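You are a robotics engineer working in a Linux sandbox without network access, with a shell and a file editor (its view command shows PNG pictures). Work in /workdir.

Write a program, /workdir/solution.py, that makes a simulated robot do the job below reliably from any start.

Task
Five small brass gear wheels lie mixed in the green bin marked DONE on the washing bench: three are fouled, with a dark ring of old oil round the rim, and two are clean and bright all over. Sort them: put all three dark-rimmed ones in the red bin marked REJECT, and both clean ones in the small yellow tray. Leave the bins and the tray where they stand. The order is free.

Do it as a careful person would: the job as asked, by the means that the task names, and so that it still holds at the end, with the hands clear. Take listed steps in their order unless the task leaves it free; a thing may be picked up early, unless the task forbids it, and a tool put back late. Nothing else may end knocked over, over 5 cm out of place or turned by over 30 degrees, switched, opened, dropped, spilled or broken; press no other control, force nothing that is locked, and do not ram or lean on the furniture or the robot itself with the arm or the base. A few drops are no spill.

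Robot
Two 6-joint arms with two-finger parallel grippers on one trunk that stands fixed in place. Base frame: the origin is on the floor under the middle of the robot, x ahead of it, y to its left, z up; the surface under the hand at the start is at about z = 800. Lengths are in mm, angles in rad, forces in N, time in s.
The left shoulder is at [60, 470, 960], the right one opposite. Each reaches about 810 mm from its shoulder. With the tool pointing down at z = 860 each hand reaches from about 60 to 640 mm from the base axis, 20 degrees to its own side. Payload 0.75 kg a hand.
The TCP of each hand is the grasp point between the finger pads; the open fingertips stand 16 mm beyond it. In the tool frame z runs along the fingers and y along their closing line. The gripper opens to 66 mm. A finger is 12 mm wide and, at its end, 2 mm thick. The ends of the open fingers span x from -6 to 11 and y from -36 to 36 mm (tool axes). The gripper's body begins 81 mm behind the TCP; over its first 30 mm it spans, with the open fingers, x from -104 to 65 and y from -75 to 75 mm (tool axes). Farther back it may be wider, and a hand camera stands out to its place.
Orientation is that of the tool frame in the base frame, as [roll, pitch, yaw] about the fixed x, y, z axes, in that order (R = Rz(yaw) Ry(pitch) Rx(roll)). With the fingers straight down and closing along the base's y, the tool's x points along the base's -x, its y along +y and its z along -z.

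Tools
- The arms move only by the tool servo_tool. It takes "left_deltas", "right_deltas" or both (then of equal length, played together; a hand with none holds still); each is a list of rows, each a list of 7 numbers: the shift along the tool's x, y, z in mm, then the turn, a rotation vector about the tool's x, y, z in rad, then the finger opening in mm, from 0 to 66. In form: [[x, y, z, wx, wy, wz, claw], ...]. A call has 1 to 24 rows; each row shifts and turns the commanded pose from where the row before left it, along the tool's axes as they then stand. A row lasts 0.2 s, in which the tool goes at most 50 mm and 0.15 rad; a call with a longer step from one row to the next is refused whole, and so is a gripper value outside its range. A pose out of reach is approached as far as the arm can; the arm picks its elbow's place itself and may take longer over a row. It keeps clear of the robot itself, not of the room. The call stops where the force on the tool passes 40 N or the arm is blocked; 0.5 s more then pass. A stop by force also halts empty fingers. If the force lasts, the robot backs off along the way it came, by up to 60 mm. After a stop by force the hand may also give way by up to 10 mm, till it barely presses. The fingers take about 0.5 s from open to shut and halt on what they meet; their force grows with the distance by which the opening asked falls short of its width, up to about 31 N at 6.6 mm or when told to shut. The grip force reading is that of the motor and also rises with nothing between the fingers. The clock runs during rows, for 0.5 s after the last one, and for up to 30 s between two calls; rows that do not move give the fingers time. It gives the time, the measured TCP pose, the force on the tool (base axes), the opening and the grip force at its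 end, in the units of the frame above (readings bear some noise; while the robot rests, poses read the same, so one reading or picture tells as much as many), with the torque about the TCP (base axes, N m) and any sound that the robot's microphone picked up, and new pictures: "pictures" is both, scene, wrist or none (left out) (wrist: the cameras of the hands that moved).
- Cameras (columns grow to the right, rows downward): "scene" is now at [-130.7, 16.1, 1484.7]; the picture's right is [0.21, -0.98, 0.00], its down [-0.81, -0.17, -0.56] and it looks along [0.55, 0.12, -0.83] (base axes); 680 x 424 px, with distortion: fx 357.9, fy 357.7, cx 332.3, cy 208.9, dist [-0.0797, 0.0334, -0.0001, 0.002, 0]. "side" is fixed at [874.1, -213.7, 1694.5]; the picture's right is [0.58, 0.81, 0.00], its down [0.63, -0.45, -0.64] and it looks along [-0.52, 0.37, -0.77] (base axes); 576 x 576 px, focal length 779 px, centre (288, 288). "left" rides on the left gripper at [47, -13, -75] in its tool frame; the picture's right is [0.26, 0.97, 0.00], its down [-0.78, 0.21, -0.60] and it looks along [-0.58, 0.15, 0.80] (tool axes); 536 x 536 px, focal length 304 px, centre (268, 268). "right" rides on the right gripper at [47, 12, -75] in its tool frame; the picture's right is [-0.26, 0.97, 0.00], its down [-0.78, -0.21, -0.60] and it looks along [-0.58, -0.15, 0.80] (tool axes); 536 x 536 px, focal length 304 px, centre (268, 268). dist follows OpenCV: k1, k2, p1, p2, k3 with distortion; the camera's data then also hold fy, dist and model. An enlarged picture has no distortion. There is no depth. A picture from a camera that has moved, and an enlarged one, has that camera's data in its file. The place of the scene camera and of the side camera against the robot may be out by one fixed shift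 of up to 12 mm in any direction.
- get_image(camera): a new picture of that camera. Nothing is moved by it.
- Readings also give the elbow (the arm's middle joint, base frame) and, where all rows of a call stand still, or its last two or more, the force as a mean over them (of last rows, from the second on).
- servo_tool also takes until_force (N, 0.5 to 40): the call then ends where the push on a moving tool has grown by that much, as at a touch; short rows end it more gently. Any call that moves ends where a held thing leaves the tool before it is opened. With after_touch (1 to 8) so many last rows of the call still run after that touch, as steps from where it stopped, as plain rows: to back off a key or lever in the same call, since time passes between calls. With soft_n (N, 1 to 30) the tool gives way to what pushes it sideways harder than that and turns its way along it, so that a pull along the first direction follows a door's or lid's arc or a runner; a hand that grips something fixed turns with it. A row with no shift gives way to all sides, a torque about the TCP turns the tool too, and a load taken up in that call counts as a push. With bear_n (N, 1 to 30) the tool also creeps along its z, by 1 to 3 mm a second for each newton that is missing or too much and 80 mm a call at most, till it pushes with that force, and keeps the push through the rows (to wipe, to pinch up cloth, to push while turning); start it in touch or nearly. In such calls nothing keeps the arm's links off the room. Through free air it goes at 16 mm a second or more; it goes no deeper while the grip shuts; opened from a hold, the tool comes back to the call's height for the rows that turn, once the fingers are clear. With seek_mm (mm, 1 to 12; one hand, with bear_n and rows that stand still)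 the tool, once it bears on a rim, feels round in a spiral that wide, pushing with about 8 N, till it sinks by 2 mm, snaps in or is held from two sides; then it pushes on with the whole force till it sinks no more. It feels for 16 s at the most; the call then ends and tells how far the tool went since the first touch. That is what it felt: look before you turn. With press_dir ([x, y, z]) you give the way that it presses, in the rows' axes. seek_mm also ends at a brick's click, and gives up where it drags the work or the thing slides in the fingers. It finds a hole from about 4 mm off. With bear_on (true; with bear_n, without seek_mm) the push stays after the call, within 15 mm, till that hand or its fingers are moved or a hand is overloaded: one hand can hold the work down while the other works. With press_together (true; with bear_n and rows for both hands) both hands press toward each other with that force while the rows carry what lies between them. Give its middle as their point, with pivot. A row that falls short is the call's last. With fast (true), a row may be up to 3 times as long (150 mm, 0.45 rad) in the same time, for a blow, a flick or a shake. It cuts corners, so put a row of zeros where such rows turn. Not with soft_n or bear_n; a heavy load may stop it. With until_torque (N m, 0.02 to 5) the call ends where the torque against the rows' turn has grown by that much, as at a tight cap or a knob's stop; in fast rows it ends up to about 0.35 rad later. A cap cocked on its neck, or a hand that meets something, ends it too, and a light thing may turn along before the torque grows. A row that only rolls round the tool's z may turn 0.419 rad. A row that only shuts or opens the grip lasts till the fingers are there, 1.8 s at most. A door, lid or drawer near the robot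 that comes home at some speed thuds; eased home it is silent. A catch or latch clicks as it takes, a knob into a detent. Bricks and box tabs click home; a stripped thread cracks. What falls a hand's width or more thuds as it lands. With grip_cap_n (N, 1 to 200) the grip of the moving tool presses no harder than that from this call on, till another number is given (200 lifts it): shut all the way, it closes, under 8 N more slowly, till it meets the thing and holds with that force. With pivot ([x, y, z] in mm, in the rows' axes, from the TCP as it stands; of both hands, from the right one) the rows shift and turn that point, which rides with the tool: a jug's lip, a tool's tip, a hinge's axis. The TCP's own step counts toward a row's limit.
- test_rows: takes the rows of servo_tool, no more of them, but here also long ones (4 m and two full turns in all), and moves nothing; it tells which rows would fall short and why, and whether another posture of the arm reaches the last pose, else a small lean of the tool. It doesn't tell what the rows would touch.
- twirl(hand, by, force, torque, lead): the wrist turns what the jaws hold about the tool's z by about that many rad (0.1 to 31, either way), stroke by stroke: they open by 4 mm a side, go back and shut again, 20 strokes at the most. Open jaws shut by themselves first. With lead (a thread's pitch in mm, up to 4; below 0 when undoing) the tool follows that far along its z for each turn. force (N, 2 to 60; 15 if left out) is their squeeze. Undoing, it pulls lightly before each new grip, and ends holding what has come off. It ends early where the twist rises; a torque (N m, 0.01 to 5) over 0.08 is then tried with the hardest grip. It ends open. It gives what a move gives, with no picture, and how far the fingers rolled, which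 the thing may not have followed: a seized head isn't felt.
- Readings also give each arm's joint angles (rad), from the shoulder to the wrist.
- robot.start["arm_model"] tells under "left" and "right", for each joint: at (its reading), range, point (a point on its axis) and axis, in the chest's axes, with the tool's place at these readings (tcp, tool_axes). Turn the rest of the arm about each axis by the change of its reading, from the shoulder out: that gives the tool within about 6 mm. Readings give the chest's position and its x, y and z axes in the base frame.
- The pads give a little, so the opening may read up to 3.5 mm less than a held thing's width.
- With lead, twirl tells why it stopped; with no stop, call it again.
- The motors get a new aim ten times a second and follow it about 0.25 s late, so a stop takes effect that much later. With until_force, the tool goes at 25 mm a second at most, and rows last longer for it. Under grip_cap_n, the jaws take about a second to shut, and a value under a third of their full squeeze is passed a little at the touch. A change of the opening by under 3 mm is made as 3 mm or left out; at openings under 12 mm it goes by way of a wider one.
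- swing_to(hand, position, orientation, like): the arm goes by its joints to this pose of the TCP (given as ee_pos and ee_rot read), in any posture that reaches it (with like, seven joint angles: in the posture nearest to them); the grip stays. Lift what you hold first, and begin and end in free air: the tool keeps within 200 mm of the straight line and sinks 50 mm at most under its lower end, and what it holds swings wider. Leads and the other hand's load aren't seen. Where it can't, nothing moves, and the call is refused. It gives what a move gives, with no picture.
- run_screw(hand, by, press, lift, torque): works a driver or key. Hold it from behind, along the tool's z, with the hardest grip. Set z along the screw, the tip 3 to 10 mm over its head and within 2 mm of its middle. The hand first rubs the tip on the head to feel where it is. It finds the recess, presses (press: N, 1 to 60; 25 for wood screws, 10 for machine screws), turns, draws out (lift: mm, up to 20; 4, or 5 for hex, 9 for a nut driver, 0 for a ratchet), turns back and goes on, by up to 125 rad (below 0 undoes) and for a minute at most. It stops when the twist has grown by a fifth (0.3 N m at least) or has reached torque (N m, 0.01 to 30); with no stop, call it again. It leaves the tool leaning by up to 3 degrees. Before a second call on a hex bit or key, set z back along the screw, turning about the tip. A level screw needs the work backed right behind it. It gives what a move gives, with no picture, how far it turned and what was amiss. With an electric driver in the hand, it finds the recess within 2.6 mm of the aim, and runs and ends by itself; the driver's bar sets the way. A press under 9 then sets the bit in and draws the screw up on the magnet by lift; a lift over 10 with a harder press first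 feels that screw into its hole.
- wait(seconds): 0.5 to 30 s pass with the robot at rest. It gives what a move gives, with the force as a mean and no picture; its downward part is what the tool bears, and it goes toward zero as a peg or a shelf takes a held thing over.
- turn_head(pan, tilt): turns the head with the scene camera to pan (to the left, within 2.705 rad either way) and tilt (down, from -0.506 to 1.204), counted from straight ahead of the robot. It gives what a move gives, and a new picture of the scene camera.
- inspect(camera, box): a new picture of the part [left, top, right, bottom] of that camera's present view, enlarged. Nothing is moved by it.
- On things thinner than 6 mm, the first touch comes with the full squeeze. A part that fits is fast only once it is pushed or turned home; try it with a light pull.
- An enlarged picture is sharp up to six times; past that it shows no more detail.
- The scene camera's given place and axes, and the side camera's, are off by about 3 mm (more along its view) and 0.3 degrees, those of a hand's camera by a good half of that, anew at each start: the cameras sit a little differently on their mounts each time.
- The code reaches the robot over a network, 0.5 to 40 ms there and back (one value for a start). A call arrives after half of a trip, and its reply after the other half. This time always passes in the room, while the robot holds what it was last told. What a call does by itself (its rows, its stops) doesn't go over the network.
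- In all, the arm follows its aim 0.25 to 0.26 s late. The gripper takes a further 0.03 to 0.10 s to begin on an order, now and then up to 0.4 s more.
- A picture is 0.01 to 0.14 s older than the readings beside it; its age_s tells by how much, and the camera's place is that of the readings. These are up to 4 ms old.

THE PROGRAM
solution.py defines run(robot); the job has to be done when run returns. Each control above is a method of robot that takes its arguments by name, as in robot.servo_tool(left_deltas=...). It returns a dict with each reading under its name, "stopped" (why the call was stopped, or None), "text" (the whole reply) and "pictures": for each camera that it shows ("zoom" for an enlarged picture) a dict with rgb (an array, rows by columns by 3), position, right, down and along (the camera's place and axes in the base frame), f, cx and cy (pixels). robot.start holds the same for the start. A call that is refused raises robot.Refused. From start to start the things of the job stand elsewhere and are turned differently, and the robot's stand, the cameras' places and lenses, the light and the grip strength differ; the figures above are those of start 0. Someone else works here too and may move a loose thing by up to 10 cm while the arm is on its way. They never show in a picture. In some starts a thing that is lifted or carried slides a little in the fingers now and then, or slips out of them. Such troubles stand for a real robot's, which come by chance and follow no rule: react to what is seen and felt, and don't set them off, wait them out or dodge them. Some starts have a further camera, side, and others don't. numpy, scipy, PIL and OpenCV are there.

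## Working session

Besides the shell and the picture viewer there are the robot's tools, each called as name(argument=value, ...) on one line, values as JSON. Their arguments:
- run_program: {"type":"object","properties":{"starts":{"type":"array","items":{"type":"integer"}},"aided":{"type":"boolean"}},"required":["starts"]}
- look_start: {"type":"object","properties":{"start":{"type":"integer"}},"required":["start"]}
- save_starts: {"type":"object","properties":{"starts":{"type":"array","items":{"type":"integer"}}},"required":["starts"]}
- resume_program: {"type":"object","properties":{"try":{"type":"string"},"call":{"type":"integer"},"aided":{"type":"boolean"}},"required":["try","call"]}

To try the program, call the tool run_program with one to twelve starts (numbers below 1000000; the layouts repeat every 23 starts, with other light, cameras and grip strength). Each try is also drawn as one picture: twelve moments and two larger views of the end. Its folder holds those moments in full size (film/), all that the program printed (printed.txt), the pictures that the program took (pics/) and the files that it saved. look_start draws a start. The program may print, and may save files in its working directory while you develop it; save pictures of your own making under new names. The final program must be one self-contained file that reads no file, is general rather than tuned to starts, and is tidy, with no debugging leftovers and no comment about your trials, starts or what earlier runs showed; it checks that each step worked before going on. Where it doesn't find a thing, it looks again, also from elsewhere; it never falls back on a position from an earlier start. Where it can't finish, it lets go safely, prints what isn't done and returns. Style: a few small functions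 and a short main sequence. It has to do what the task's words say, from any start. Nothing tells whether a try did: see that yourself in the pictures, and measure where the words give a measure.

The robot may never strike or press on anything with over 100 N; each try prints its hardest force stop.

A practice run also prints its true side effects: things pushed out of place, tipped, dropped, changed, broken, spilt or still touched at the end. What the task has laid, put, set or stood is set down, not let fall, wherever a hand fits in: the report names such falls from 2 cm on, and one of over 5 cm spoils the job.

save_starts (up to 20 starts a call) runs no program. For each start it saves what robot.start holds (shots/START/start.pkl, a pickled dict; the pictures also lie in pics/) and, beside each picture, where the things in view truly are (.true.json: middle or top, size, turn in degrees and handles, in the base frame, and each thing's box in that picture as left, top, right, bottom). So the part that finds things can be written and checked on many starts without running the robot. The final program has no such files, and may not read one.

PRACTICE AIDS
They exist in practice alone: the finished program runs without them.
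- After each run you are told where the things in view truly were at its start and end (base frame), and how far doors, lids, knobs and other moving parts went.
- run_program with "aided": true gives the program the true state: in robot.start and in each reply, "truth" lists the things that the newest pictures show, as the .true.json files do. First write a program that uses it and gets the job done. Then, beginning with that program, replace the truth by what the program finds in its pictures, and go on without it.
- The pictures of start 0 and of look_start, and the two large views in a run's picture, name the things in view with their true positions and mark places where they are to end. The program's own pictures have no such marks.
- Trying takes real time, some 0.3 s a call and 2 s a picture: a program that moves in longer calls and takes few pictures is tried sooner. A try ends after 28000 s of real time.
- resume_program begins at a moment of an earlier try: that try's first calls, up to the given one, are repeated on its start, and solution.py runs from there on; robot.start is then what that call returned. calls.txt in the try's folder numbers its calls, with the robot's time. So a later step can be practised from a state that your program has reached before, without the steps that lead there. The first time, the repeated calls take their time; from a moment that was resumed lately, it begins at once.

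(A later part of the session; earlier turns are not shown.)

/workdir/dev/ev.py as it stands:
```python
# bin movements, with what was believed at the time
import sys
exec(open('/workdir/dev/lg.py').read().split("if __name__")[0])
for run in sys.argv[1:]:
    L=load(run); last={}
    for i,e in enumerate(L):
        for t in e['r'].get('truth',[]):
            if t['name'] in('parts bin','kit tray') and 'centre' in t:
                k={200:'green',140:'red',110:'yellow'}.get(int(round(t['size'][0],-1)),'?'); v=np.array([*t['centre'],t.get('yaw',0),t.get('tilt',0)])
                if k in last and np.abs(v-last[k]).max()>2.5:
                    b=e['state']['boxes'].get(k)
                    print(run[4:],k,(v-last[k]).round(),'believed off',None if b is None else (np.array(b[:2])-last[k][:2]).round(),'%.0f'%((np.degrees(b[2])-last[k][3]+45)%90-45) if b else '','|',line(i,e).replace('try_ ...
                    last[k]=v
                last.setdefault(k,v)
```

run_program(starts=[107,109,106], aided=true)

```text
start 107: the program ran to its end; ended at 224 s after 153 calls; force stops 0; side effects: none; picture: runs/016_start107/film.png
truly, at the start (base frame, mm): oily pinion middle [455.0, -151.0, 812.0], turned 90.0 degrees; inspection reject bin top [399.0, 107.0, 804.0], turned 129.0 degrees; oily pinion middle [405.0, -121.0, 812.0], turned 90.0 degrees; oily pinion middle [505.0, -181.0, 812.0], turned 90.0 degrees; brass pinion middle [405.0, -181.0, 812.0], turned 90.0 degrees; first kit tray top [449.0, -411.0, 803.0], turned 107.0 degrees; brass pinion middle [505.0, -121.0, 812.0], turned 90.0 degrees; parts bin middle [399.0, 107.0, 835.0], turned 129.0 degrees; parts bin middle [455.0, -151.0, 845.0], turned -90.0 degrees; drying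 cabinet door middle [628.0, -311.0, 1000.0], turned to 0.0 degrees (shut 0.0, open 110.0); kit tray middle [449.0, -411.0, 820.0], turned 105.0 degrees; drying heat dial middle [636.0, -555.0, 1025.0], turned to 0.0 degrees (shut 0.0, open 120.0); ultrasonic cleaner power switch middle [686.0, 80.0, 957.0], turned to 0.0 degrees (shut 0.0, open 90.0); washing bench first drawer middle [498.0, 120.0, 676.0], slid to 0.0 (shut 0.0, open 331.0); wash time dial middle [686.0, 140.0, 882.0], turned to 0.0 degrees (shut 0.0, open 60.0)
truly, at the end (base frame, mm): oily pinion middle [338.0, 72.0, 812.0], turned 129.0 degrees; inspection reject bin top [391.0, 106.0, 804.0], turned 128.0 degrees; oily pinion middle [392.0, 97.0, 812.0], turned 164.0 degrees; oily pinion middle [360.0, 136.0, 812.0], turned -137.0 degrees; brass pinion middle [448.0, -424.0, 811.0], turned 126.0 degrees; first kit tray top [449.0, -411.0, 803.0], turned 107.0 degrees; brass pinion middle [441.0, -382.0, 811.0], turned 137.0 degrees; kit tray middle [449.0, -411.0, 820.0], turned 105.0 degrees; drying heat dial middle [636.0, -555.0, 1025.0], turned to 0.0 degrees (shut 0.0, open 120.0); drying cabinet power switch middle [636.0, -665.0, 1025.0], turned to 0.0 degrees (shut 0.0, open 90.0); sponge middle [430.0, -880.0, 816.0]
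truly, parts that move: drying cabinet door turns from 0 (shut) to 110 (open) degrees: 0 at the start, 0 to 0 on the way, 0 at the end; drying heat dial turns from 0 (shut) to 120 (open) degrees: 0 at the start, 0 to 0 on the way, 0 at the end; ultrasonic cleaner power switch turns from 0 (shut) to 90 (open) degrees: 0 at the start, 0 to 0 on the way, 0 at the end; washing bench first drawer slides from 0 (shut) to 331 (open) mm: 0 at the start, 0 to 0 on the way, 0 at the end; wash time dial turns from 0 (shut) to 60 (open) degrees: 0 at the start, 0 to 0 on the way, 0 at the end; drying cabinet power switch turns from 0 (shut) to 90 (open) degrees: 0 at the start, 0 to 0 on the way, 0 at the end; washing bench second drawer slides from 0 (shut) to 331 (open) mm: 0 at the start, 0 to 0 on the way, 0 at the end; wash button slides from 0 (shut) to 4 (open) mm: -0 at the start, -0 to -0 on the way, -0 at the end
6 right clean [ 419. -188.] -> yellow 
30 right fouled [ 403. -116.] -> red 
Trouble: the right hand missed the gear.
46 right fouled [ 451. -148.] -> red 
70 right clean [ 501. -122.] -> yellow 
93 right fouled [ 503. -185.] -> red 
118 right fouled [ 369. -173.] -> red 
Done: 3 of 3 fouled gears are in the red box.
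Done: 2 of 2 clean gears are in the yellow box.

start 109: the program ran to its end; ended at 291 s after 234 calls; force stops 1, the hardest at 40 N; side effects: none; picture: runs/016_start109/film.png
truly, at the start (base frame, mm): oily pinion middle [455.0, -218.0, 812.0], turned 90.0 degrees; inspection reject bin top [431.0, 55.0, 804.0], turned -164.0 degrees; oily pinion middle [405.0, -188.0, 812.0], turned 90.0 degrees; oily pinion middle [505.0, -248.0, 812.0], turned 90.0 degrees; brass pinion middle [405.0, -248.0, 812.0], turned 90.0 degrees; first kit tray top [516.0, -458.0, 803.0], turned 113.0 degrees; brass pinion middle [505.0, -188.0, 812.0], turned 90.0 degrees; drying cabinet door middle [628.0, -361.0, 1000.0], turned to 0.0 degrees (shut 0.0, open 110.0); drying heat dial middle [636.0, -605.0, 1025.0], turned to 0.0 degrees (shut 0.0, open 120.0); kit tray middle [516.0, -458.0, 820.0], turned 111.0 degrees; parts bin middle [455.0, -218.0, 845.0], turned -90.0 degrees; cleaner lid middle [738.0, 340.0, 953.0], turned to -0.0 degrees (shut 0.0, open 100.0)
truly, at the end (base frame, mm): oily pinion middle [421.0, -5.0, 812.0], turned 75.0 degrees; inspection reject bin top [411.0, 44.0, 804.0], turned -159.0 degrees; oily pinion middle [397.0, 43.0, 812.0], turned 50.0 degrees; oily pinion middle [406.0, 90.0, 812.0], turned -138.0 degrees; brass pinion middle [459.0, -467.0, 811.0], turned 7.0 degrees; first kit tray top [487.0, -448.0, 803.0], turned 128.0 degrees; kit tray middle [487.0, -448.0, 820.0], turned 126.0 degrees; drying heat dial middle [636.0, -605.0, 1025.0], turned to 0.0 degrees (shut 0.0, open 120.0); drying cabinet power switch middle [636.0, -715.0, 1025.0], turned to 0.0 degrees (shut 0.0, open 90.0); side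 panel middle [505.0, 840.0, 815.0], turned -90.0 degrees
truly, parts that move: drying cabinet door turns from 0 (shut) to 110 (open) degrees: 0 at the start, 0 to 0 on the way, 0 at the end; drying heat dial turns from 0 (shut) to 120 (open) degrees: 0 at the start, 0 to 0 on the way, 0 at the end; cleaner lid turns from 0 (shut) to 100 (open) degrees: -0 at the start, -0 to -0 on the way, -0 at the end; wash button slides from 0 (shut) to 4 (open) mm: -0 at the start, -0 to -0 on the way, -0 at the end; ultrasonic cleaner power switch turns from 0 (shut) to 90 (open) degrees: 0 at the start, 0 to 0 on the way, 0 at the end; wash time dial turns from 0 (shut) to 60 (open) degrees: 0 at the start, 0 to 0 on the way, 0 at the end; washing bench second drawer slides from 0 (shut) to 331 (open) mm: 0 at the start, 0 to 0 on the way, 0 at the end; drying cabinet power switch turns from 0 (shut) to 90 (open) degrees: 0 at the start, 0 to 0 on the way, 0 at the end
34 right clean [ 478. -195.] -> yellow 
Trouble: the right hand missed the gear.
50 right clean [ 393. -251.] -> yellow 
Trouble: the yellow box isn't where it was.
Trouble: the yellow box isn't where it was.
79 right clean [ 393. -251.] -> yellow 
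103 right fouled [ 389. -194.] -> red 
127 right fouled [ 440. -234.] -> red 
152 right fouled [ 495. -256.] -> red 
177 right clean [ 439. -173.] -> yellow 
   STOP call 188 stopped in row 1 (right hand): the force on the tool passed its limit at 40 N (the readings are from after the stop); the commanded pose is now the me
Trouble: the right hand missed the gear.
195 right clean [ 431. -162.] -> yellow 
Done: 3 of 3 fouled gears are in the red box.
Done: 2 of 2 clean gears are in the yellow box.

start 106: the program ran to its end; ended at 225 s after 165 calls; force stops 0; side effects: none; picture: runs/016_start106/film.png
truly, at the start (base frame, mm): oily pinion middle [455.0, 163.0, 812.0], turned 90.0 degrees; inspection reject bin top [475.0, 436.0, 804.0], turned -153.0 degrees; oily pinion middle [405.0, 193.0, 812.0], turned 90.0 degrees; oily pinion middle [505.0, 133.0, 812.0], turned 90.0 degrees; brass pinion middle [405.0, 133.0, 812.0], turned 90.0 degrees; first kit tray top [363.0, -49.0, 803.0], turned 126.0 degrees; brass pinion middle [505.0, 193.0, 812.0], turned 90.0 degrees; kit tray middle [363.0, -49.0, 820.0], turned 124.0 degrees; parts bin middle [455.0, 163.0, 845.0], turned -90.0 degrees; ultrasonic cleaner power switch middle [686.0, 80.0, 957.0], turned to 0.0 degrees (shut 0.0, open 90.0); parts bin middle [475.0, 436.0, 835.0], turned -153.0 degrees; washing bench first drawer middle [498.0, 120.0, 676.0], slid to 0.0 (shut 0.0, open 331.0)
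truly, at the end (base frame, mm): oily pinion middle [462.0, 469.0, 812.0], turned 128.0 degrees; inspection reject bin top [474.0, 436.0, 804.0], turned -153.0 degrees; oily pinion middle [499.0, 397.0, 812.0], turned 166.0 degrees; oily pinion middle [450.0, 410.0, 812.0], turned 60.0 degrees; brass pinion middle [372.0, -78.0, 811.0], turned 117.0 degrees; first kit tray top [361.0, -44.0, 803.0], turned 125.0 degrees; brass pinion middle [375.0, -46.0, 819.0], turned 13.0 degrees; parts bin middle [474.0, 436.0, 835.0], turned -153.0 degrees; sponge middle [430.0, -880.0, 816.0]; drying cabinet power switch middle [636.0, -665.0, 1025.0], turned to 0.0 degrees (shut 0.0, open 90.0); drying heat dial middle [637.0, -555.0, 1025.0], turned to 0.0 degrees (shut 0.0, open 120.0)
truly, parts that move: ultrasonic cleaner power switch turns from 0 (shut) to 90 (open) degrees: 0 at the start, 0 to 0 on the way, 0 at the end; washing bench first drawer slides from 0 (shut) to 331 (open) mm: 0 at the start, 0 to 0 on the way, 0 at the end; drying cabinet power switch turns from 0 (shut) to 90 (open) degrees: 0 at the start, 0 to 0 on the way, 0 at the end; drying heat dial turns from 0 (shut) to 120 (open) degrees: 0 at the start, 0 to 0 on the way, 0 at the end; wash button slides from 0 (shut) to 4 (open) mm: -0 at the start, -0 to -0 on the way, -0 at the end; wash time dial turns from 0 (shut) to 60 (open) degrees: 0 at the start, 0 to 0 on the way, 0 at the end; cleaner lid turns from 0 (shut) to 100 (open) degrees: -0 at the start, -0 to -0 on the way, -0 at the end; drying cabinet door turns from 0 (shut) to 110 (open) degrees: 0 at the start, 0 to 0 on the way, 0 at the end
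6 left fouled [453. 164.] -> red 
32 left fouled [394. 183.] -> red 
62 left clean [406. 130.] -> yellow 
90 left fouled [502. 141.] -> red 
Trouble: the left hand missed the gear.
119 left fouled [486. 153.] -> red 
140 left clean [491. 191.] -> yellow 
   STOP call 159 stopped in row 1 (left hand): the held thing left the tool; the commanded pose is now the measured one
Trouble: the gear slipped out of the left hand.
Done: 3 of 3 fouled gears are in the red box.
Done: 2 of 2 clean gears are in the yellow box.
```

View /workdir/runs/015_start109/pics/003_scene.png

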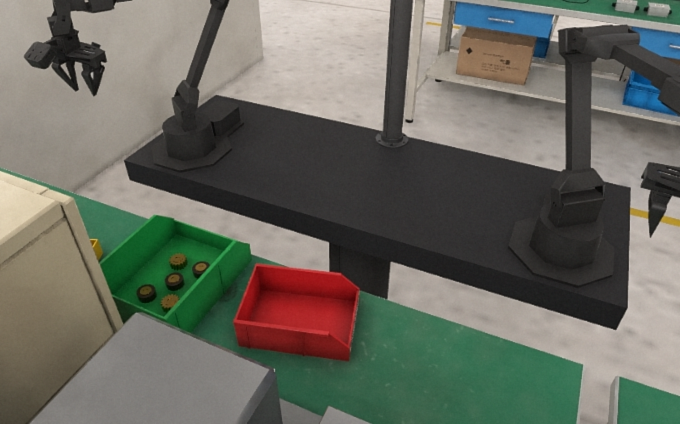

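```bash
cd /workdir && python3 dev/ev.py 016_start109 016_start107 016_start106 | cut -c1-220; cat dev/bx.py; python3 dev/bx.py 016_start109 yellow | cut -c1-160
```

```text
start109 yellow [-17.  -7.  25.   0.  31.] believed off [-34.  -7.] -4 | 98 r put_down/lower n5 aim[ 468. -473.  807.] [  -1.   -3. -151.] s417 err[ 8.  2. 16.] F[ 7.  1. 16.] 17 w31.7
start109 yellow [ 4.  2. -3.  0. -5.] believed off [-17.  -0.] -4 | 99 r put_down/lower n1 aim[ 462. -473.  796.] [  -1.   -3. -151.] s409 err[17.  2. 24.] F[17.  2. 28.] 33 w31.7
start109 yellow [  3.   6. -13.   4. -16.] believed off [-21.  -2.] -4 | 100 r put_down/set_opening n3 aim[ 462. -473.  796.] [  -1.   -3. -151.] s409 err[13.  2. 19.] F[ 4.  1. 17.] 18 w41.2
start109 yellow [-13.   6.  -9.  10. -10.] believed off [-24.  -8.] -8 | 101 r put_down/rise n10 aim[ 462. -473.  958.] [  -1.   -3. -151.] s460 err[  0.   6. -12.] F[-1. -1. -9.] 9 w41.9
start109 red [-4. -1.  0.  1.  0.] believed off [-13.  -8.] -2 | 124 r put_down/set_opening n3 aim[404.  40. 817.] [ 8.  7. 13.] s582 err[ 4. -4. -5.] F[ -8. -15.   0.] 17 w42.2
start109 red [-6. -2.  0.  1.  0.] believed off [-9. -7.] -3 | 125 r put_down/rise n9 aim[404.  40. 958.] [11. 10. 13.] s565 err[-24. -24. -25.] F[17. 28.  3.] 33 w42.2
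start109 red [-10.  -8.   0.   3.   0.] believed off [ -4. -23.] -6 | 175 r put_down/rise n9 aim[418.  77. 958.] [ 6. 27. 77.] s533 err[-15. -66. -23.] F[15. 20. -0.] 25 w42.2
start109 yellow [-6.  3.  0.  1.  0.] believed off [-0.  7.] -15 | 227 r put_down/rise n9 aim[ 505. -418.  958.] [15. 26. 58.] s412 err[-41. -63. -11.] F[  0.   0. -10.] 10 w42.2
start107 red [-4.  0.  1.  0.  1.] believed off [-10.   6.] 6 | 112 r put_down/lower n4 aim[365. 138. 814.] [ 5. 27. 98.] s589 err[ 8. -3.  7.] F[ -9. -20.   8.] 24 w34.3
start107 red [-3.  0. -1. -1. -1.] believed off [-6.  6.] 6 | 115 r put_down/set_opening n3 aim[356. 135. 813.] [ 5. 27. 98.] s582 err[17. -1.  8.] F[ 5. -1.  5.] 7 w41.4
start106 yellow [-2.  5.  0.  0.  0.] believed off [-7. -6.] 4 | 88 l put_down/rise n10 aim[358. -54. 958.] [  9. -15. -59.] s538 err[-21.  36. -25.] F[ -0.   2. -10.] 10 w41.8
start106 green [-6.  1.  0.  0.  0.] believed off [-8. -3.] -0 | 113 l pick_up/set_opening n3 aim[508. 128. 805.] [ 14. -16. -57.] s492 err[12.  2. 16.] F[ 6. -1. 10.] 12 w50.2
# believed box pose error over time
import sys
exec(open('/workdir/dev/lg.py').read().split("if __name__")[0])
L=load(sys.argv[1]); col=sys.argv[2]; true=None; lastb=None
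for i,e in enumerate(L):
    for t in e['r'].get('truth',[]):
        if t['name'] in('parts bin','kit tray') and 'centre' in t:
            k={200:'green',140:'red',110:'yellow'}.get(int(round(t['size'][0],-1)),'?')
            if k==col: true=np.array([*t['centre'][:2],t.get('yaw',0)])
    b=e['state']['boxes'][col] if e['state'] else None
    if b is not None and true is not None and (lastb is None or np.abs(np.array(b)-lastb).max()>0.01):
        print(i, line(i-1,L[i-1]).replace('try_move/','')[:70], '| err',(np.array(b[:2])-true[:2]).round(), '%.0f'%((np.degrees(b[2])-true[2]+180)%360-180), "off",e['state']['offset'].round())
        lastb=np.array(b)
34 34 get_image take_stock/peek/picture | err [-29.   6.] -5 off [0. 0.]
36 36 get_image pick_up/hover/look/look_at_gears/picture | err [-47.  -1.] -5 off [-17.  -7.]
39 39 get_image pick_up/look/look_at_gears/picture | err [-42.  -8.] -5 off [-13. -15.]
52 52 get_image pick_up/hover/look/look_at_gears/picture | err [-42.  -7.] -5 off [-13. -13.]
54 54 get_image pick_up/look/look_at_gears/picture | err [-39.  -8.] -5 off [-10. -14.]
70 70 get_image put_down/hover/look/look_at_gears/picture | err [-40.  -8.] -5 off [-10. -14.]
79 79 get_image put_down/look/look_at_gears/picture | err [-42.  -8.] -5 off [-12. -14.]
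81 81 get_image pick_up/hover/look/look_at_gears/picture | err [-43.  -8.] -5 off [-14. -14.]
83 83 get_image pick_up/look/look_at_gears/picture | err [-44.  -9.] -5 off [-15. -15.]
93 93 get_image put_down/hover/look/look_at_box/picture | err [-37.  -0.] -4 off [-15. -15.]
96 96 get_image put_down/look/look_at_box/picture | err [-34.  -7.] -4 off [-15. -15.]
103 103 get_image put_down/look/look_at_box/picture | err [-8. -2.] -18 off [-15. -15.]
106 106 get_image pick_up/hover/look/look_at_gears/picture | err [-8. -2.] -18 off [-15. -15.]
109 109 get_image pick_up/look/look_at_gears/picture | err [-8. -3.] -18 off [-14. -16.]
129 129 get_image pick_up/hover/look/look_at_gears/picture | err [-8. -3.] -18 off [-14. -16.]
132 132 get_image pick_up/look/look_at_gears/picture | err [-7. -3.] -18 off [-13. -16.]
154 154 get_image pick_up/hover/look/look_at_gears/picture | err [-7. -2.] -18 off [-13. -15.]
156 156 get_image pick_up/look/look_at_gears/picture | err [-6. -2.] -18 off [-13. -15.]
220 220 get_image put_down/hover/look/look_at_box/picture | err [-3.  7.] -18 off [-13. -15.]
223 223 get_image put_down/look/look_at_box/picture | err [-0.  7.] -15 off [-13. -15.]
229 229 get_image put_down/look/look_at_box/picture | err [ 4. 16.] -12 off [-13. -15.]
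```

```bash
cd /workdir && ls && ls dev && wc -l dev/p_*.py dev/final_v1.py solution.py && cat build.sh
```

```text
build.sh
dev
lay.py
ov.py
pics
runs
shots
solution.py
start0
summ.py
acc.py
base.py
boxfit.py
bx.py
col.py
collect.py
crop.py
drop.py
e1.py
e2.py
e3.py
est.py
ev.py
final_v1.py
fr.py
handerr.py
hook.py
hov.py
kin.py
lag.py
land.py
lg.py
lowfail.py
lump.py
miss.py
miss2.py
mont.py
odd.pkl
odd.py
odd2.py
p_act.py
p_plan.py
p_scene.py
p_see.py
pnp.py
show.py
slip.py
slips.py
st.py
t_box.py
t_crop.py
t_det.py
t_fit.py
t_fit2.py
t_g.py
t_gap.py
t_gear.py
t_hold.py
t_hub.py
t_jump.py
t_lump.py
t_lump2.py
t_map.py
t_path.py
t_plan.py
t_rows.py
t_shape.py
t_teeth.py
t_tray.py
t_why.py
tr.py
tray.py
   392 dev/p_act.py
   179 dev/p_plan.py
   110 dev/p_scene.py
   296 dev/p_see.py
   977 dev/final_v1.py
  1015 solution.py
  2969 total
#!/bin/sh
cd /workdir
cat dev/p_see.py dev/p_scene.py dev/p_plan.py dev/p_act.py > solution.py
[ "$1" = final ] || cat dev/hook.py >> solution.py
python3 -c "import ast;ast.parse(open('/workdir/solution.py').read())"
```

```bash
cd /workdir && cat dev/p_see.py
```

```text
"""Sorts five brass gears out of the green bin: fouled ones to the red bin, clean ones to the yellow tray."""
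from contextlib import suppress
from dataclasses import dataclass
from itertools import permutations, product

import cv2
import numpy as np
from scipy.optimize import linear_sum_assignment
from scipy.spatial.transform import Rotation

BENCH_Z = 800.0
GEAR_RADIUS, HUB_RADIUS, GEAR_HEIGHT, TEETH = 17.5, 11.0, 16.0, 16
GEAR_TOP_Z = BENCH_Z + 19.0
HOME = {"fouled": "red", "clean": "yellow"}
COUNT = {"fouled": 3, "clean": 2}


class Trouble(Exception):
    """A step didn't work out."""


def spin(angle):
    return np.array([[np.cos(angle), -np.sin(angle)], [np.sin(angle), np.cos(angle)]])


# ---------------------------------------------------------------- the things on the bench

@dataclass(eq=False)
class Gear:
    """From above, a gear shows a "ring" or "teeth", or is a mere "lump" if it doesn't lie flat.

    A fouled gear that lies upside down shows teeth like a clean one, but no hub.
    """
    kind: str
    xy: np.ndarray
    shows: str = "lump"
    hub: bool = False
    failures: int = 0


@dataclass(eq=False)
class Box:
    """An open bin or tray; its front wall, at the local -y end, may be lower than the others."""
    colour: str
    width: float
    length: float
    height: float
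    front: float
    wall: float
    xy: np.ndarray = None
    yaw: float = 0.0

    def local(self, xy):
        return (xy - self.xy) @ spin(self.yaw)

    def world(self, xy):
        return xy @ spin(self.yaw).T + self.xy

    def holds(self, xy, margin=0.0):
        return np.all(np.abs(self.local(xy)) < np.array([self.width, self.length]) / 2 - margin, axis=-1)

    def slots(self):
        """Places for a gear, in the box's own axes, that leave room for the others."""
        if self.width == self.length:
            return np.array([spin(turn) @ (22, 0) for turn in np.radians(np.arange(0, 360, 15))])
        return np.array([(x, y) for x in range(-30, 31, 10) for y in (-50, 0, 50)])

    def corners(self):
        end, slope = self.length / 2, self.height - self.front
        side = [(end, 0), (end, self.height), (slope - end, self.height), (-end, self.front), (-end, 0)]
        return np.array([(s * self.width / 2, y, BENCH_Z + z) for s in (-1, 1) for y, z in side])

    def clearance(self, points):
        """How far each point stays beside or above the nearest wall."""
        x, y = np.moveaxis(self.local(points[..., :2]), -1, 0)
        z = points[..., 2] - BENCH_Z
        across, along = np.abs(x) - self.width / 2, np.abs(y) - self.length / 2
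        side_top = np.minimum(self.height, self.front + np.maximum(y + self.length / 2, 0))
        end_top = np.where(y > 0, self.height, self.front)
        sides = np.maximum(np.maximum(np.abs(across) - self.wall, along), z - side_top)
        ends = np.maximum(np.maximum(np.abs(along) - self.wall, across), z - end_top)
        return np.minimum(sides, ends)


# ---------------------------------------------------------------- seeing

def project(picture, points):
    """Pixel coordinates of points in the base frame; far outside the picture for those behind the camera."""
    offset = points - picture["position"]
    depth = np.maximum(offset @ picture["along"], 1e-3)
    x, y = (np.clip(offset @ picture[axis] / depth, -2, 2) for axis in ("right", "down"))
    k1, k2, p1, p2, k3 = picture.get("dist", np.zeros(5))
    r2 = np.minimum(x * x + y * y, 2.5)
    gain = 1 + r2 * (k1 + r2 * (k2 + r2 * k3))
    u = x * gain + 2 * p1 * x * y + p2 * (r2 + 2 * x * x)
    v = y * gain + p1 * (r2 + 2 * y * y) + 2 * p2 * x * y
    return np.stack([picture["cx"] + picture["f"] * u, picture["cy"] + picture.get("fy", picture["f"]) * v], -1)


def greenness(rgb):
    """Green over blue for green pixels, else 0: the green bin has more of it than the green bench."""
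    red, green, blue = np.moveaxis(rgb, -1, 0)
    return np.where((green > 1.5 * red) & (green > 1.1 * blue) & (green > 0.12), green / (blue + 0.01), 0)


class TopView:
    """A picture laid out on the level plane of the gear tops: columns run along x, rows along y."""

    def __init__(self, picture, centre, half_size, step):
        self.eye, self.step = np.asarray(picture["position"]), step
        self.origin = np.asarray(centre, float) - half_size
        columns, rows = (2 * np.broadcast_to(half_size, 2) / step).astype(int) + 1
        x, y = np.meshgrid(self.origin[0] + step * np.arange(columns), self.origin[1] + step * np.arange(rows))
        uv = (project(picture, np.stack([x, y, np.full_like(x, GEAR_TOP_Z)], -1)) - 0.5).astype(np.float32)
        source = cv2.GaussianBlur(picture["rgb"].astype(np.float32) / 255, (0, 0), 0.7)
        self.rgb = cv2.remap(source, uv[..., 0], uv[..., 1], cv2.INTER_LINEAR)
        self.hue, self.saturation, self.value = cv2.split(cv2.cvtColor(self.rgb, cv2.COLOR_RGB2HSV))
        greens = greenness(source[::4, ::4])
        self.bench_green = np.percentile(greens[greens > 0], 35) if greens.any() else 1.3

    def cells(self, points):
        """Where points above or below the plane appear in this view."""
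        scale = (GEAR_TOP_Z - self.eye[2]) / np.minimum(points[:, 2:] - self.eye[2], -10)
        return (self.eye[:2] + (points[:, :2] - self.eye[:2]) * scale - self.origin) / self.step

    def colour_mask(self, colour):
        hue, saturation, lit = self.hue, self.saturation, self.value > 0.12
        if colour == "red":
            return lit & ((hue < 16) | (hue > 335)) & (saturation > 0.35)
        if colour == "yellow":
            return lit & (hue > 30) & (hue < 64) & (saturation > 0.45)
        return greenness(self.rgb) > 1.17 * min(self.bench_green, 1.55)


def fit_box(view, box, near=None):
    """Lays the box's outline over its colour: turned any way `near` a point, or else close to its known place.

    Returns (x, y, yaw), the part of the outline seen in that colour, and the part of what is seen that disagrees.
    Dark grey and unseen places count neither way, since the robot may be hiding the box there.
    """
    mask = view.colour_mask(box.colour)
    hidden = (view.value < 0.12) | ((view.saturation < 0.3) & (view.value < 0.45))
    neutral = (view.saturation < 0.3) | ((view.hue > 30) & (view.hue < 100))
    weight = np.select([mask, hidden, neutral], [1, 0, -0.15], -1).astype(np.float32)
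    corners = box.corners()
    guess, hold = (np.r_[box.xy, box.yaw], (8, 8, 50000)) if near is None else (np.r_[near, 0], (0.05, 0.05, 0))

    def outline(pose):
        points = np.c_[corners[:, :2] @ spin(pose[2]).T + pose[:2], corners[:, 2]]
        return cv2.convexHull((view.cells(points) * 16).astype(np.int32))

    def inside(pose):
        return cv2.fillConvexPoly(np.zeros(mask.shape, np.uint8), outline(pose), 1, shift=4)

    def score(pose):
        return float(np.vdot(weight, inside(pose))) * view.step ** 2 - (pose - guess) ** 2 @ hold

    def climb(pose):
        best, stride = score(pose), 12.0
        moves = np.array([(x, y, a / 90) for x in (-1, 0, 1) for y in (-1, 0, 1) for a in (-1, 0, 1)])
        while stride > 0.7:
            scores = [score(pose + stride * move) for move in moves]
            if max(scores) > best:
                pose, best = pose + stride * moves[np.argmax(scores)], max(scores)
            else:
                stride /= 2
        return pose

    seeds = [guess]
    if near is not None:
        shifts, turns = range(-50, 51, 25), np.radians(range(0, 90 if box.width == box.length else 360, 30))
        seeds = [max((guess + (x, y, turn) for x in shifts for y in shifts), key=score) for turn in turns]
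    pose = max(map(climb, sorted(seeds, key=score)[-6:]), key=score)
    covered = inside(pose) > 0
    around = cv2.dilate(covered.astype(np.uint8), np.ones((int(60 / view.step),) * 2)) > 0
    right = (mask & covered).sum()
    wrong = (covered & (weight == -1)).sum() + (mask & around & ~covered).sum()
    return pose, right / max(cv2.contourArea(outline(pose)) / 256, 1), wrong / max(right + wrong, 1)


def refit_box(picture, box):
    return fit_box(TopView(picture, box.xy, box.length + 40, 2.0), box)


def find_box(picture, box):
    """Searches the whole bench in one picture; returns what fit_box gives for the best patch of the box's colour."""
    view = TopView(picture, (460, 0), np.array([300, 760]), 4.0)
    mask = cv2.morphologyEx(view.colour_mask(box.colour).astype(np.uint8), cv2.MORPH_OPEN, np.ones((3, 3)))
    _, _, stats, centres = cv2.connectedComponentsWithStats(mask)
    fits = [(None, 0, 1)]
    for i in 1 + np.argsort(-stats[1:, cv2.CC_STAT_AREA])[:3]:
        if stats[i, cv2.CC_STAT_AREA] * view.step ** 2 > 0.2 * box.width * box.length:
            centre = view.origin + centres[i] * view.step
            fits.append(fit_box(TopView(picture, centre, box.length + 40, 2.0), box, centre))
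    return max(fits, key=lambda fit: fit[1] - 2 * fit[2])


def ring_mean(view, image, inner, outer):
    """The mean of an image over a ring round every point."""
    axis = view.step * np.arange(-int(outer / view.step) - 1, int(outer / view.step) + 2)
    radius = np.hypot(*np.meshgrid(axis, axis))
    ring = np.clip(np.minimum(radius - inner if inner else 9, outer - radius) / view.step + 0.5, 0, 1)
    return cv2.filter2D(image.astype(np.float32), -1, ring / ring.sum())


def colours_round(view, centres, radii):
    """The colours at 96 angles round each centre, each a mean over the radii."""
    angles = np.linspace(0, 2 * np.pi, 96, endpoint=False)
    points = centres[:, None, None] + np.multiply.outer(radii, np.c_[np.cos(angles), np.sin(angles)])
    cells = ((points - view.origin) / view.step).astype(np.float32).reshape(-1, 96, 2)
    return cv2.remap(view.rgb, cells, None, cv2.INTER_LINEAR).reshape(len(centres), len(radii), 96, 3).mean(1)


def has_teeth(view, xy):
    centres = xy + 0.75 * np.array([(x, y) for x in range(-5, 6) for y in range(-5, 6)])
    waves = np.fft.rfft(np.sqrt(colours_round(view, centres, (14.5, 15.5, 16.5, 17.5))), axis=1) / 96
    power = (np.abs(waves) ** 2).sum(-1)
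    others = power[:, TEETH + np.array([-5, -4, -3, -2, 2, 3, 4, 5])].mean(1)
    return np.max(power[:, TEETH] / (others + 1e-5)) > 5


def has_hub(view, xy):
    shade = np.log(view.rgb.sum(-1) + 0.1)
    detail = cv2.GaussianBlur(shade, (0, 0), 0.7 / view.step) - cv2.GaussianBlur(shade, (0, 0), 1.5 / view.step)
    column, row = np.round((xy - view.origin) / view.step).astype(int)
    return ring_mean(view, detail ** 2, 0, 7)[row, column] > 0.012 ** 2


def has_dark_ring(view, xy):
    hub, ring = (colours_round(view, xy[None], radii)[0] for radii in ((6, 7, 8), (13.5, 14.5, 15.5)))
    in_picture = ring.any(-1)
    return np.mean(in_picture & (hub[:, 0] > 1.25 * ring[:, 0] + 0.03)) > 0.85


def brassiness(view):
    """1 where the view has the colour of brass and is about the brightest thing nearby, 0 elsewhere."""
    red, green, blue = cv2.split(view.rgb)
    light = np.minimum(red, green)
    coloured = ((light - blue > 0.1 * view.value + 0.02) | (light > 0.8)) & (green > 0.5 * red)
    shine = light + np.maximum(light - blue, 0)
    disc = cv2.getStructuringElement(cv2.MORPH_ELLIPSE, (int(16 / view.step) | 1,) * 2)
    brightest = cv2.dilate(cv2.GaussianBlur(shine, (0, 0), 1.5 / view.step), disc)
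    return coloured * np.clip((shine / (brightest + 0.02) - 0.55) / 0.15, 0, 1)


def paleness(view):
    """How much paler a gear-sized disc is than the yellow round it: so brass shows in the yellow tray."""
    yellowish = (view.hue > 25) & (view.hue < 64) & (view.value > 0.12)
    inner, disc = (ring_mean(view, image, 0, 15) for image in (view.saturation * yellowish, yellowish))
    outer, ring = (ring_mean(view, image, 18, 23) for image in (view.saturation * yellowish, yellowish))
    return (outer / (ring + 0.01) - inner / (disc + 0.01)) * (disc > 0.9) * (ring > 0.4)


def find_lumps(view, gears):
    """Gear-sized patches beside the given gears that are dark or mirror the floor, with glints of brass."""
    hue, saturation, value = view.hue, view.saturation, view.value
    floor_hue = min(np.percentile(np.r_[hue[(hue > 90) & (hue < 180) & (saturation > 0.3)], 140], 25), 140)
    mirror = (hue > 25) & (hue < floor_hue - 17) & (saturation > 0.25)
    dark = (value < 0.08) | (value < 0.6) & (saturation < np.where((hue > 90) & (hue < 200), 0.25, 0.4))
    mask = cv2.morphologyEx((mirror | dark).astype(np.uint8), cv2.MORPH_CLOSE, np.ones((5, 5)))
    for gear in gears:
        top, foot = view.cells(np.array([(*gear.xy, GEAR_TOP_Z - depth) for depth in (0, GEAR_HEIGHT)])).astype(int)
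        cv2.line(mask, top.tolist(), foot.tolist(), 0, int((2 * GEAR_RADIUS + 4) / view.step))
    mask = cv2.morphologyEx(mask, cv2.MORPH_OPEN, np.ones((9, 9)))
    floor = ring_mean(view, (saturation > 0.3) & ~mirror & ~dark, 30, 36)
    glints = ring_mean(view, (hue > 25) & (hue < 75) & (saturation > 0.35) & (value > 0.2), 0, 22)
    _, labels, stats, centres = cv2.connectedComponentsWithStats(mask)
    cut_off = {0, *labels[[0, -1]].flat, *labels[:, [0, -1]].flat}
    lumps = []
    for i, ((*_, width, height, area), centre) in enumerate(zip(stats * view.step, centres)):
        cell = int(centre[1]), int(centre[0])
        if i not in cut_off and 350 < area * view.step < 1700 and 25 < max(width, height) < 62:
            if floor[cell] > 0.7 and glints[cell] > 0.005:
                kind = "fouled" if dark[labels == i].mean() > 0.12 else "clean"
                lumps.append(Gear(kind, view.origin + view.step * centre))
    return lumps


def find_gears(picture, centre, half_size):
    """A fouled gear is a brass hub in a dark ring; a clean one is brass right out to its teeth."""
    view = TopView(picture, centre, half_size + 25, 0.75)
    brass = brassiness(view)
    dark = (view.saturation < 0.45) & (brass < 0.5) & ((view.hue < 90) | (view.saturation < 0.25)) | (view.value < 0.1)
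    hub = ring_mean(view, brass, 0, HUB_RADIUS) - ring_mean(view, brass, HUB_RADIUS, 15)
    face = ring_mean(view, brass, 0, 16) - ring_mean(view, brass, 17, 22)
    gears = []
    for kind, response, confirms in (("fouled", hub * (ring_mean(view, dark, 13, 16) > 0.5), has_dark_ring),
                                     ("clean", face * (ring_mean(view, brass, 11.5, 14.5) > 0.75), has_teeth),
                                     ("clean", 6 * paleness(view), has_teeth)):
        while response.max() > 0.55:
            row, column = np.unravel_index(response.argmax(), response.shape)
            xy = view.origin + view.step * np.array([column, row])
            if all(np.linalg.norm(xy - gear.xy) > 25 for gear in gears) and confirms(view, xy):
                gears.append(Gear(kind, xy, "teeth" if kind == "clean" else "ring", has_hub(view, xy)))
            cv2.circle(response, (int(column), int(row)), int(12 / view.step), 0, -1)
    return gears + find_lumps(view, gears)
```

```bash
cd /workdir && cat dev/p_scene.py
```

```text
# ---------------------------------------------------------------- what is known of the scene

class Scene:
    """Where the boxes and the gears are, in the terms of the arms' own readings."""

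    def __init__(self):
        self.boxes = {"green": Box("green", 200, 260, 90, 45, 4), "red": Box("red", 140, 200, 70, 35, 4),
                      "yellow": Box("yellow", 110, 110, 40, 40, 3)}
        self.gears, self.held = [], None
        self.offset, self.trust = np.zeros(2), 0.0  # from the scene camera's places to the arms'
        self.landmarks = []  # the gears as the scene camera last saw them
        self.back = 480.0  # cabinets stand behind the green bin: the gripper's body keeps before this x
        self.mishaps = []  # the poses that were being tried when something went wrong

    def found_boxes(self):
        return [box for box in self.boxes.values() if box.xy is not None]

    def box_at(self, xy):
        return next((box for box in self.found_boxes() if box.holds(xy)), None)

    def floor_at(self, xy):
        return BENCH_Z + sum(box.wall * box.holds(xy) for box in self.found_boxes())

    def unsorted(self):
        return [gear for gear in self.gears if self.box_at(gear.xy) is not self.boxes[HOME[gear.kind]]]

    def complete(self):
        return len(self.found_boxes()) == len(self.boxes) and len(self.gears) == sum(COUNT.values())

    def put_box(self, box, pose):
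        """Sets a box's place; the gears in it go along."""
        if box.xy is not None:
            period = np.pi / 2 if box.width == box.length else np.pi
            turn = (pose[2] - box.yaw + period / 2) % period - period / 2
            for gear in self.gears:
                if box.holds(gear.xy):
                    gear.xy = pose[:2] + spin(turn) @ (gear.xy - box.xy)
        elif box.colour == "green":
            self.back = pose[0] + box.length / 2 - 14
        box.xy, box.yaw = pose[:2], pose[2]

    def align(self, seen, weight):
        """Keeps the offset at the weighted mean of how the hand cameras and the scene camera differ on the gears.

        Returns how far this look lies off that mean.
        """
        pairs = product(seen, self.landmarks)
        shifts = np.reshape([new.xy - old.xy for new, old in pairs if new.shows == old.shows != "lump"], (-1, 2))
        shifts = shifts[np.linalg.norm(shifts, axis=1) < (22 if self.trust else 36)]
        if not len(shifts):
            return np.zeros(2)
        agree = np.linalg.norm(shifts[:, None] - shifts, axis=-1) < 10
        shift = shifts[agree[np.argmax(agree.sum(1) - np.linalg.norm(shifts, axis=1) / 40)]].mean(0)
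        self.trust += weight
        by = shift * weight / self.trust
        self.offset, self.back = self.offset + by, self.back + by[0]
        for thing in [*self.found_boxes(), *self.gears, *self.landmarks]:
            thing.xy = thing.xy + by
        return shift - by

    def note(self, seen, within=125.0, guess=False):
        """Takes each gear seen for a known one `within` that distance, or for one still missing, and returns these.

        A lump counts as a missing gear only as a `guess`.
        """
        def mismatch(new, old):
            far = 25 if old.xy is None else np.linalg.norm(new.xy - old.xy)
            if far > within:
                fits = False
            elif new.shows == "lump":
                fits, far = old.shows == "lump" and far < 40 and guess == (old.xy is None), far + 100
            else:
                fits = new.shows == old.shows or old.shows == "lump" and (new.shows, old.kind) != ("ring", "clean")
            return far ** 0.5 + (new.kind != old.kind) * (4 if new.hub else 1) if fits else 100

        kinds = [gear.kind for gear in [*self.gears, self.held] if gear]
        known = self.gears + [Gear(kind, None) for kind in COUNT for _ in range(COUNT[kind] - kinds.count(kind))]
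        cost = np.reshape([[mismatch(new, old) for old in known] for new in seen], (len(seen), len(known)))
        pairs = [(seen[i], known[j]) for i, j in zip(*linear_sum_assignment(cost)) if cost[i, j] < 100]
        for new, old in pairs:
            old.xy, old.shows = new.xy, new.shows
        self.gears = [gear for gear in known if gear.xy is not None]
        return [old for _, old in pairs]

    def guess(self, seen):
        """Takes the lump that was seen most often, and tried least, for a missing gear."""
        def near(places, lump):
            return sum(np.linalg.norm(place[:2] - lump.xy) < 32 for place in places)

        def doubt(lump):
            at_home = self.box_at(lump.xy) is self.boxes[HOME[lump.kind]]
            return 1.5 * near(self.mishaps, lump) + 2 * at_home - near([other.xy for other in seen], lump)

        lumps = [lump for lump in seen if lump.shows == "lump" and not near([gear.xy for gear in self.gears], lump)]
        self.note(sorted(lumps, key=doubt)[:1], guess=True)

    def clearance(self, points, but=None):
        """How far each point stays from the walls and the gears; a gear may be passed more closely than a wall."""
        room = np.full(points.shape[:-1], 50.0)
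        for box in self.found_boxes():
            near = box.holds(points[..., :2], -40) & (points[..., 2] < BENCH_Z + box.height + 20)
            room[near] = np.minimum(room[near], box.clearance(points[near]))
        low = points[..., 2] < GEAR_TOP_Z + 15
        for gear in self.gears:
            if gear is not but:
                beside = np.linalg.norm(points[low][:, :2] - gear.xy, axis=-1) - GEAR_RADIUS
                room[low] = np.minimum(room[low], 3 + np.maximum(beside, points[low][:, 2] - GEAR_TOP_Z))
        return room
```

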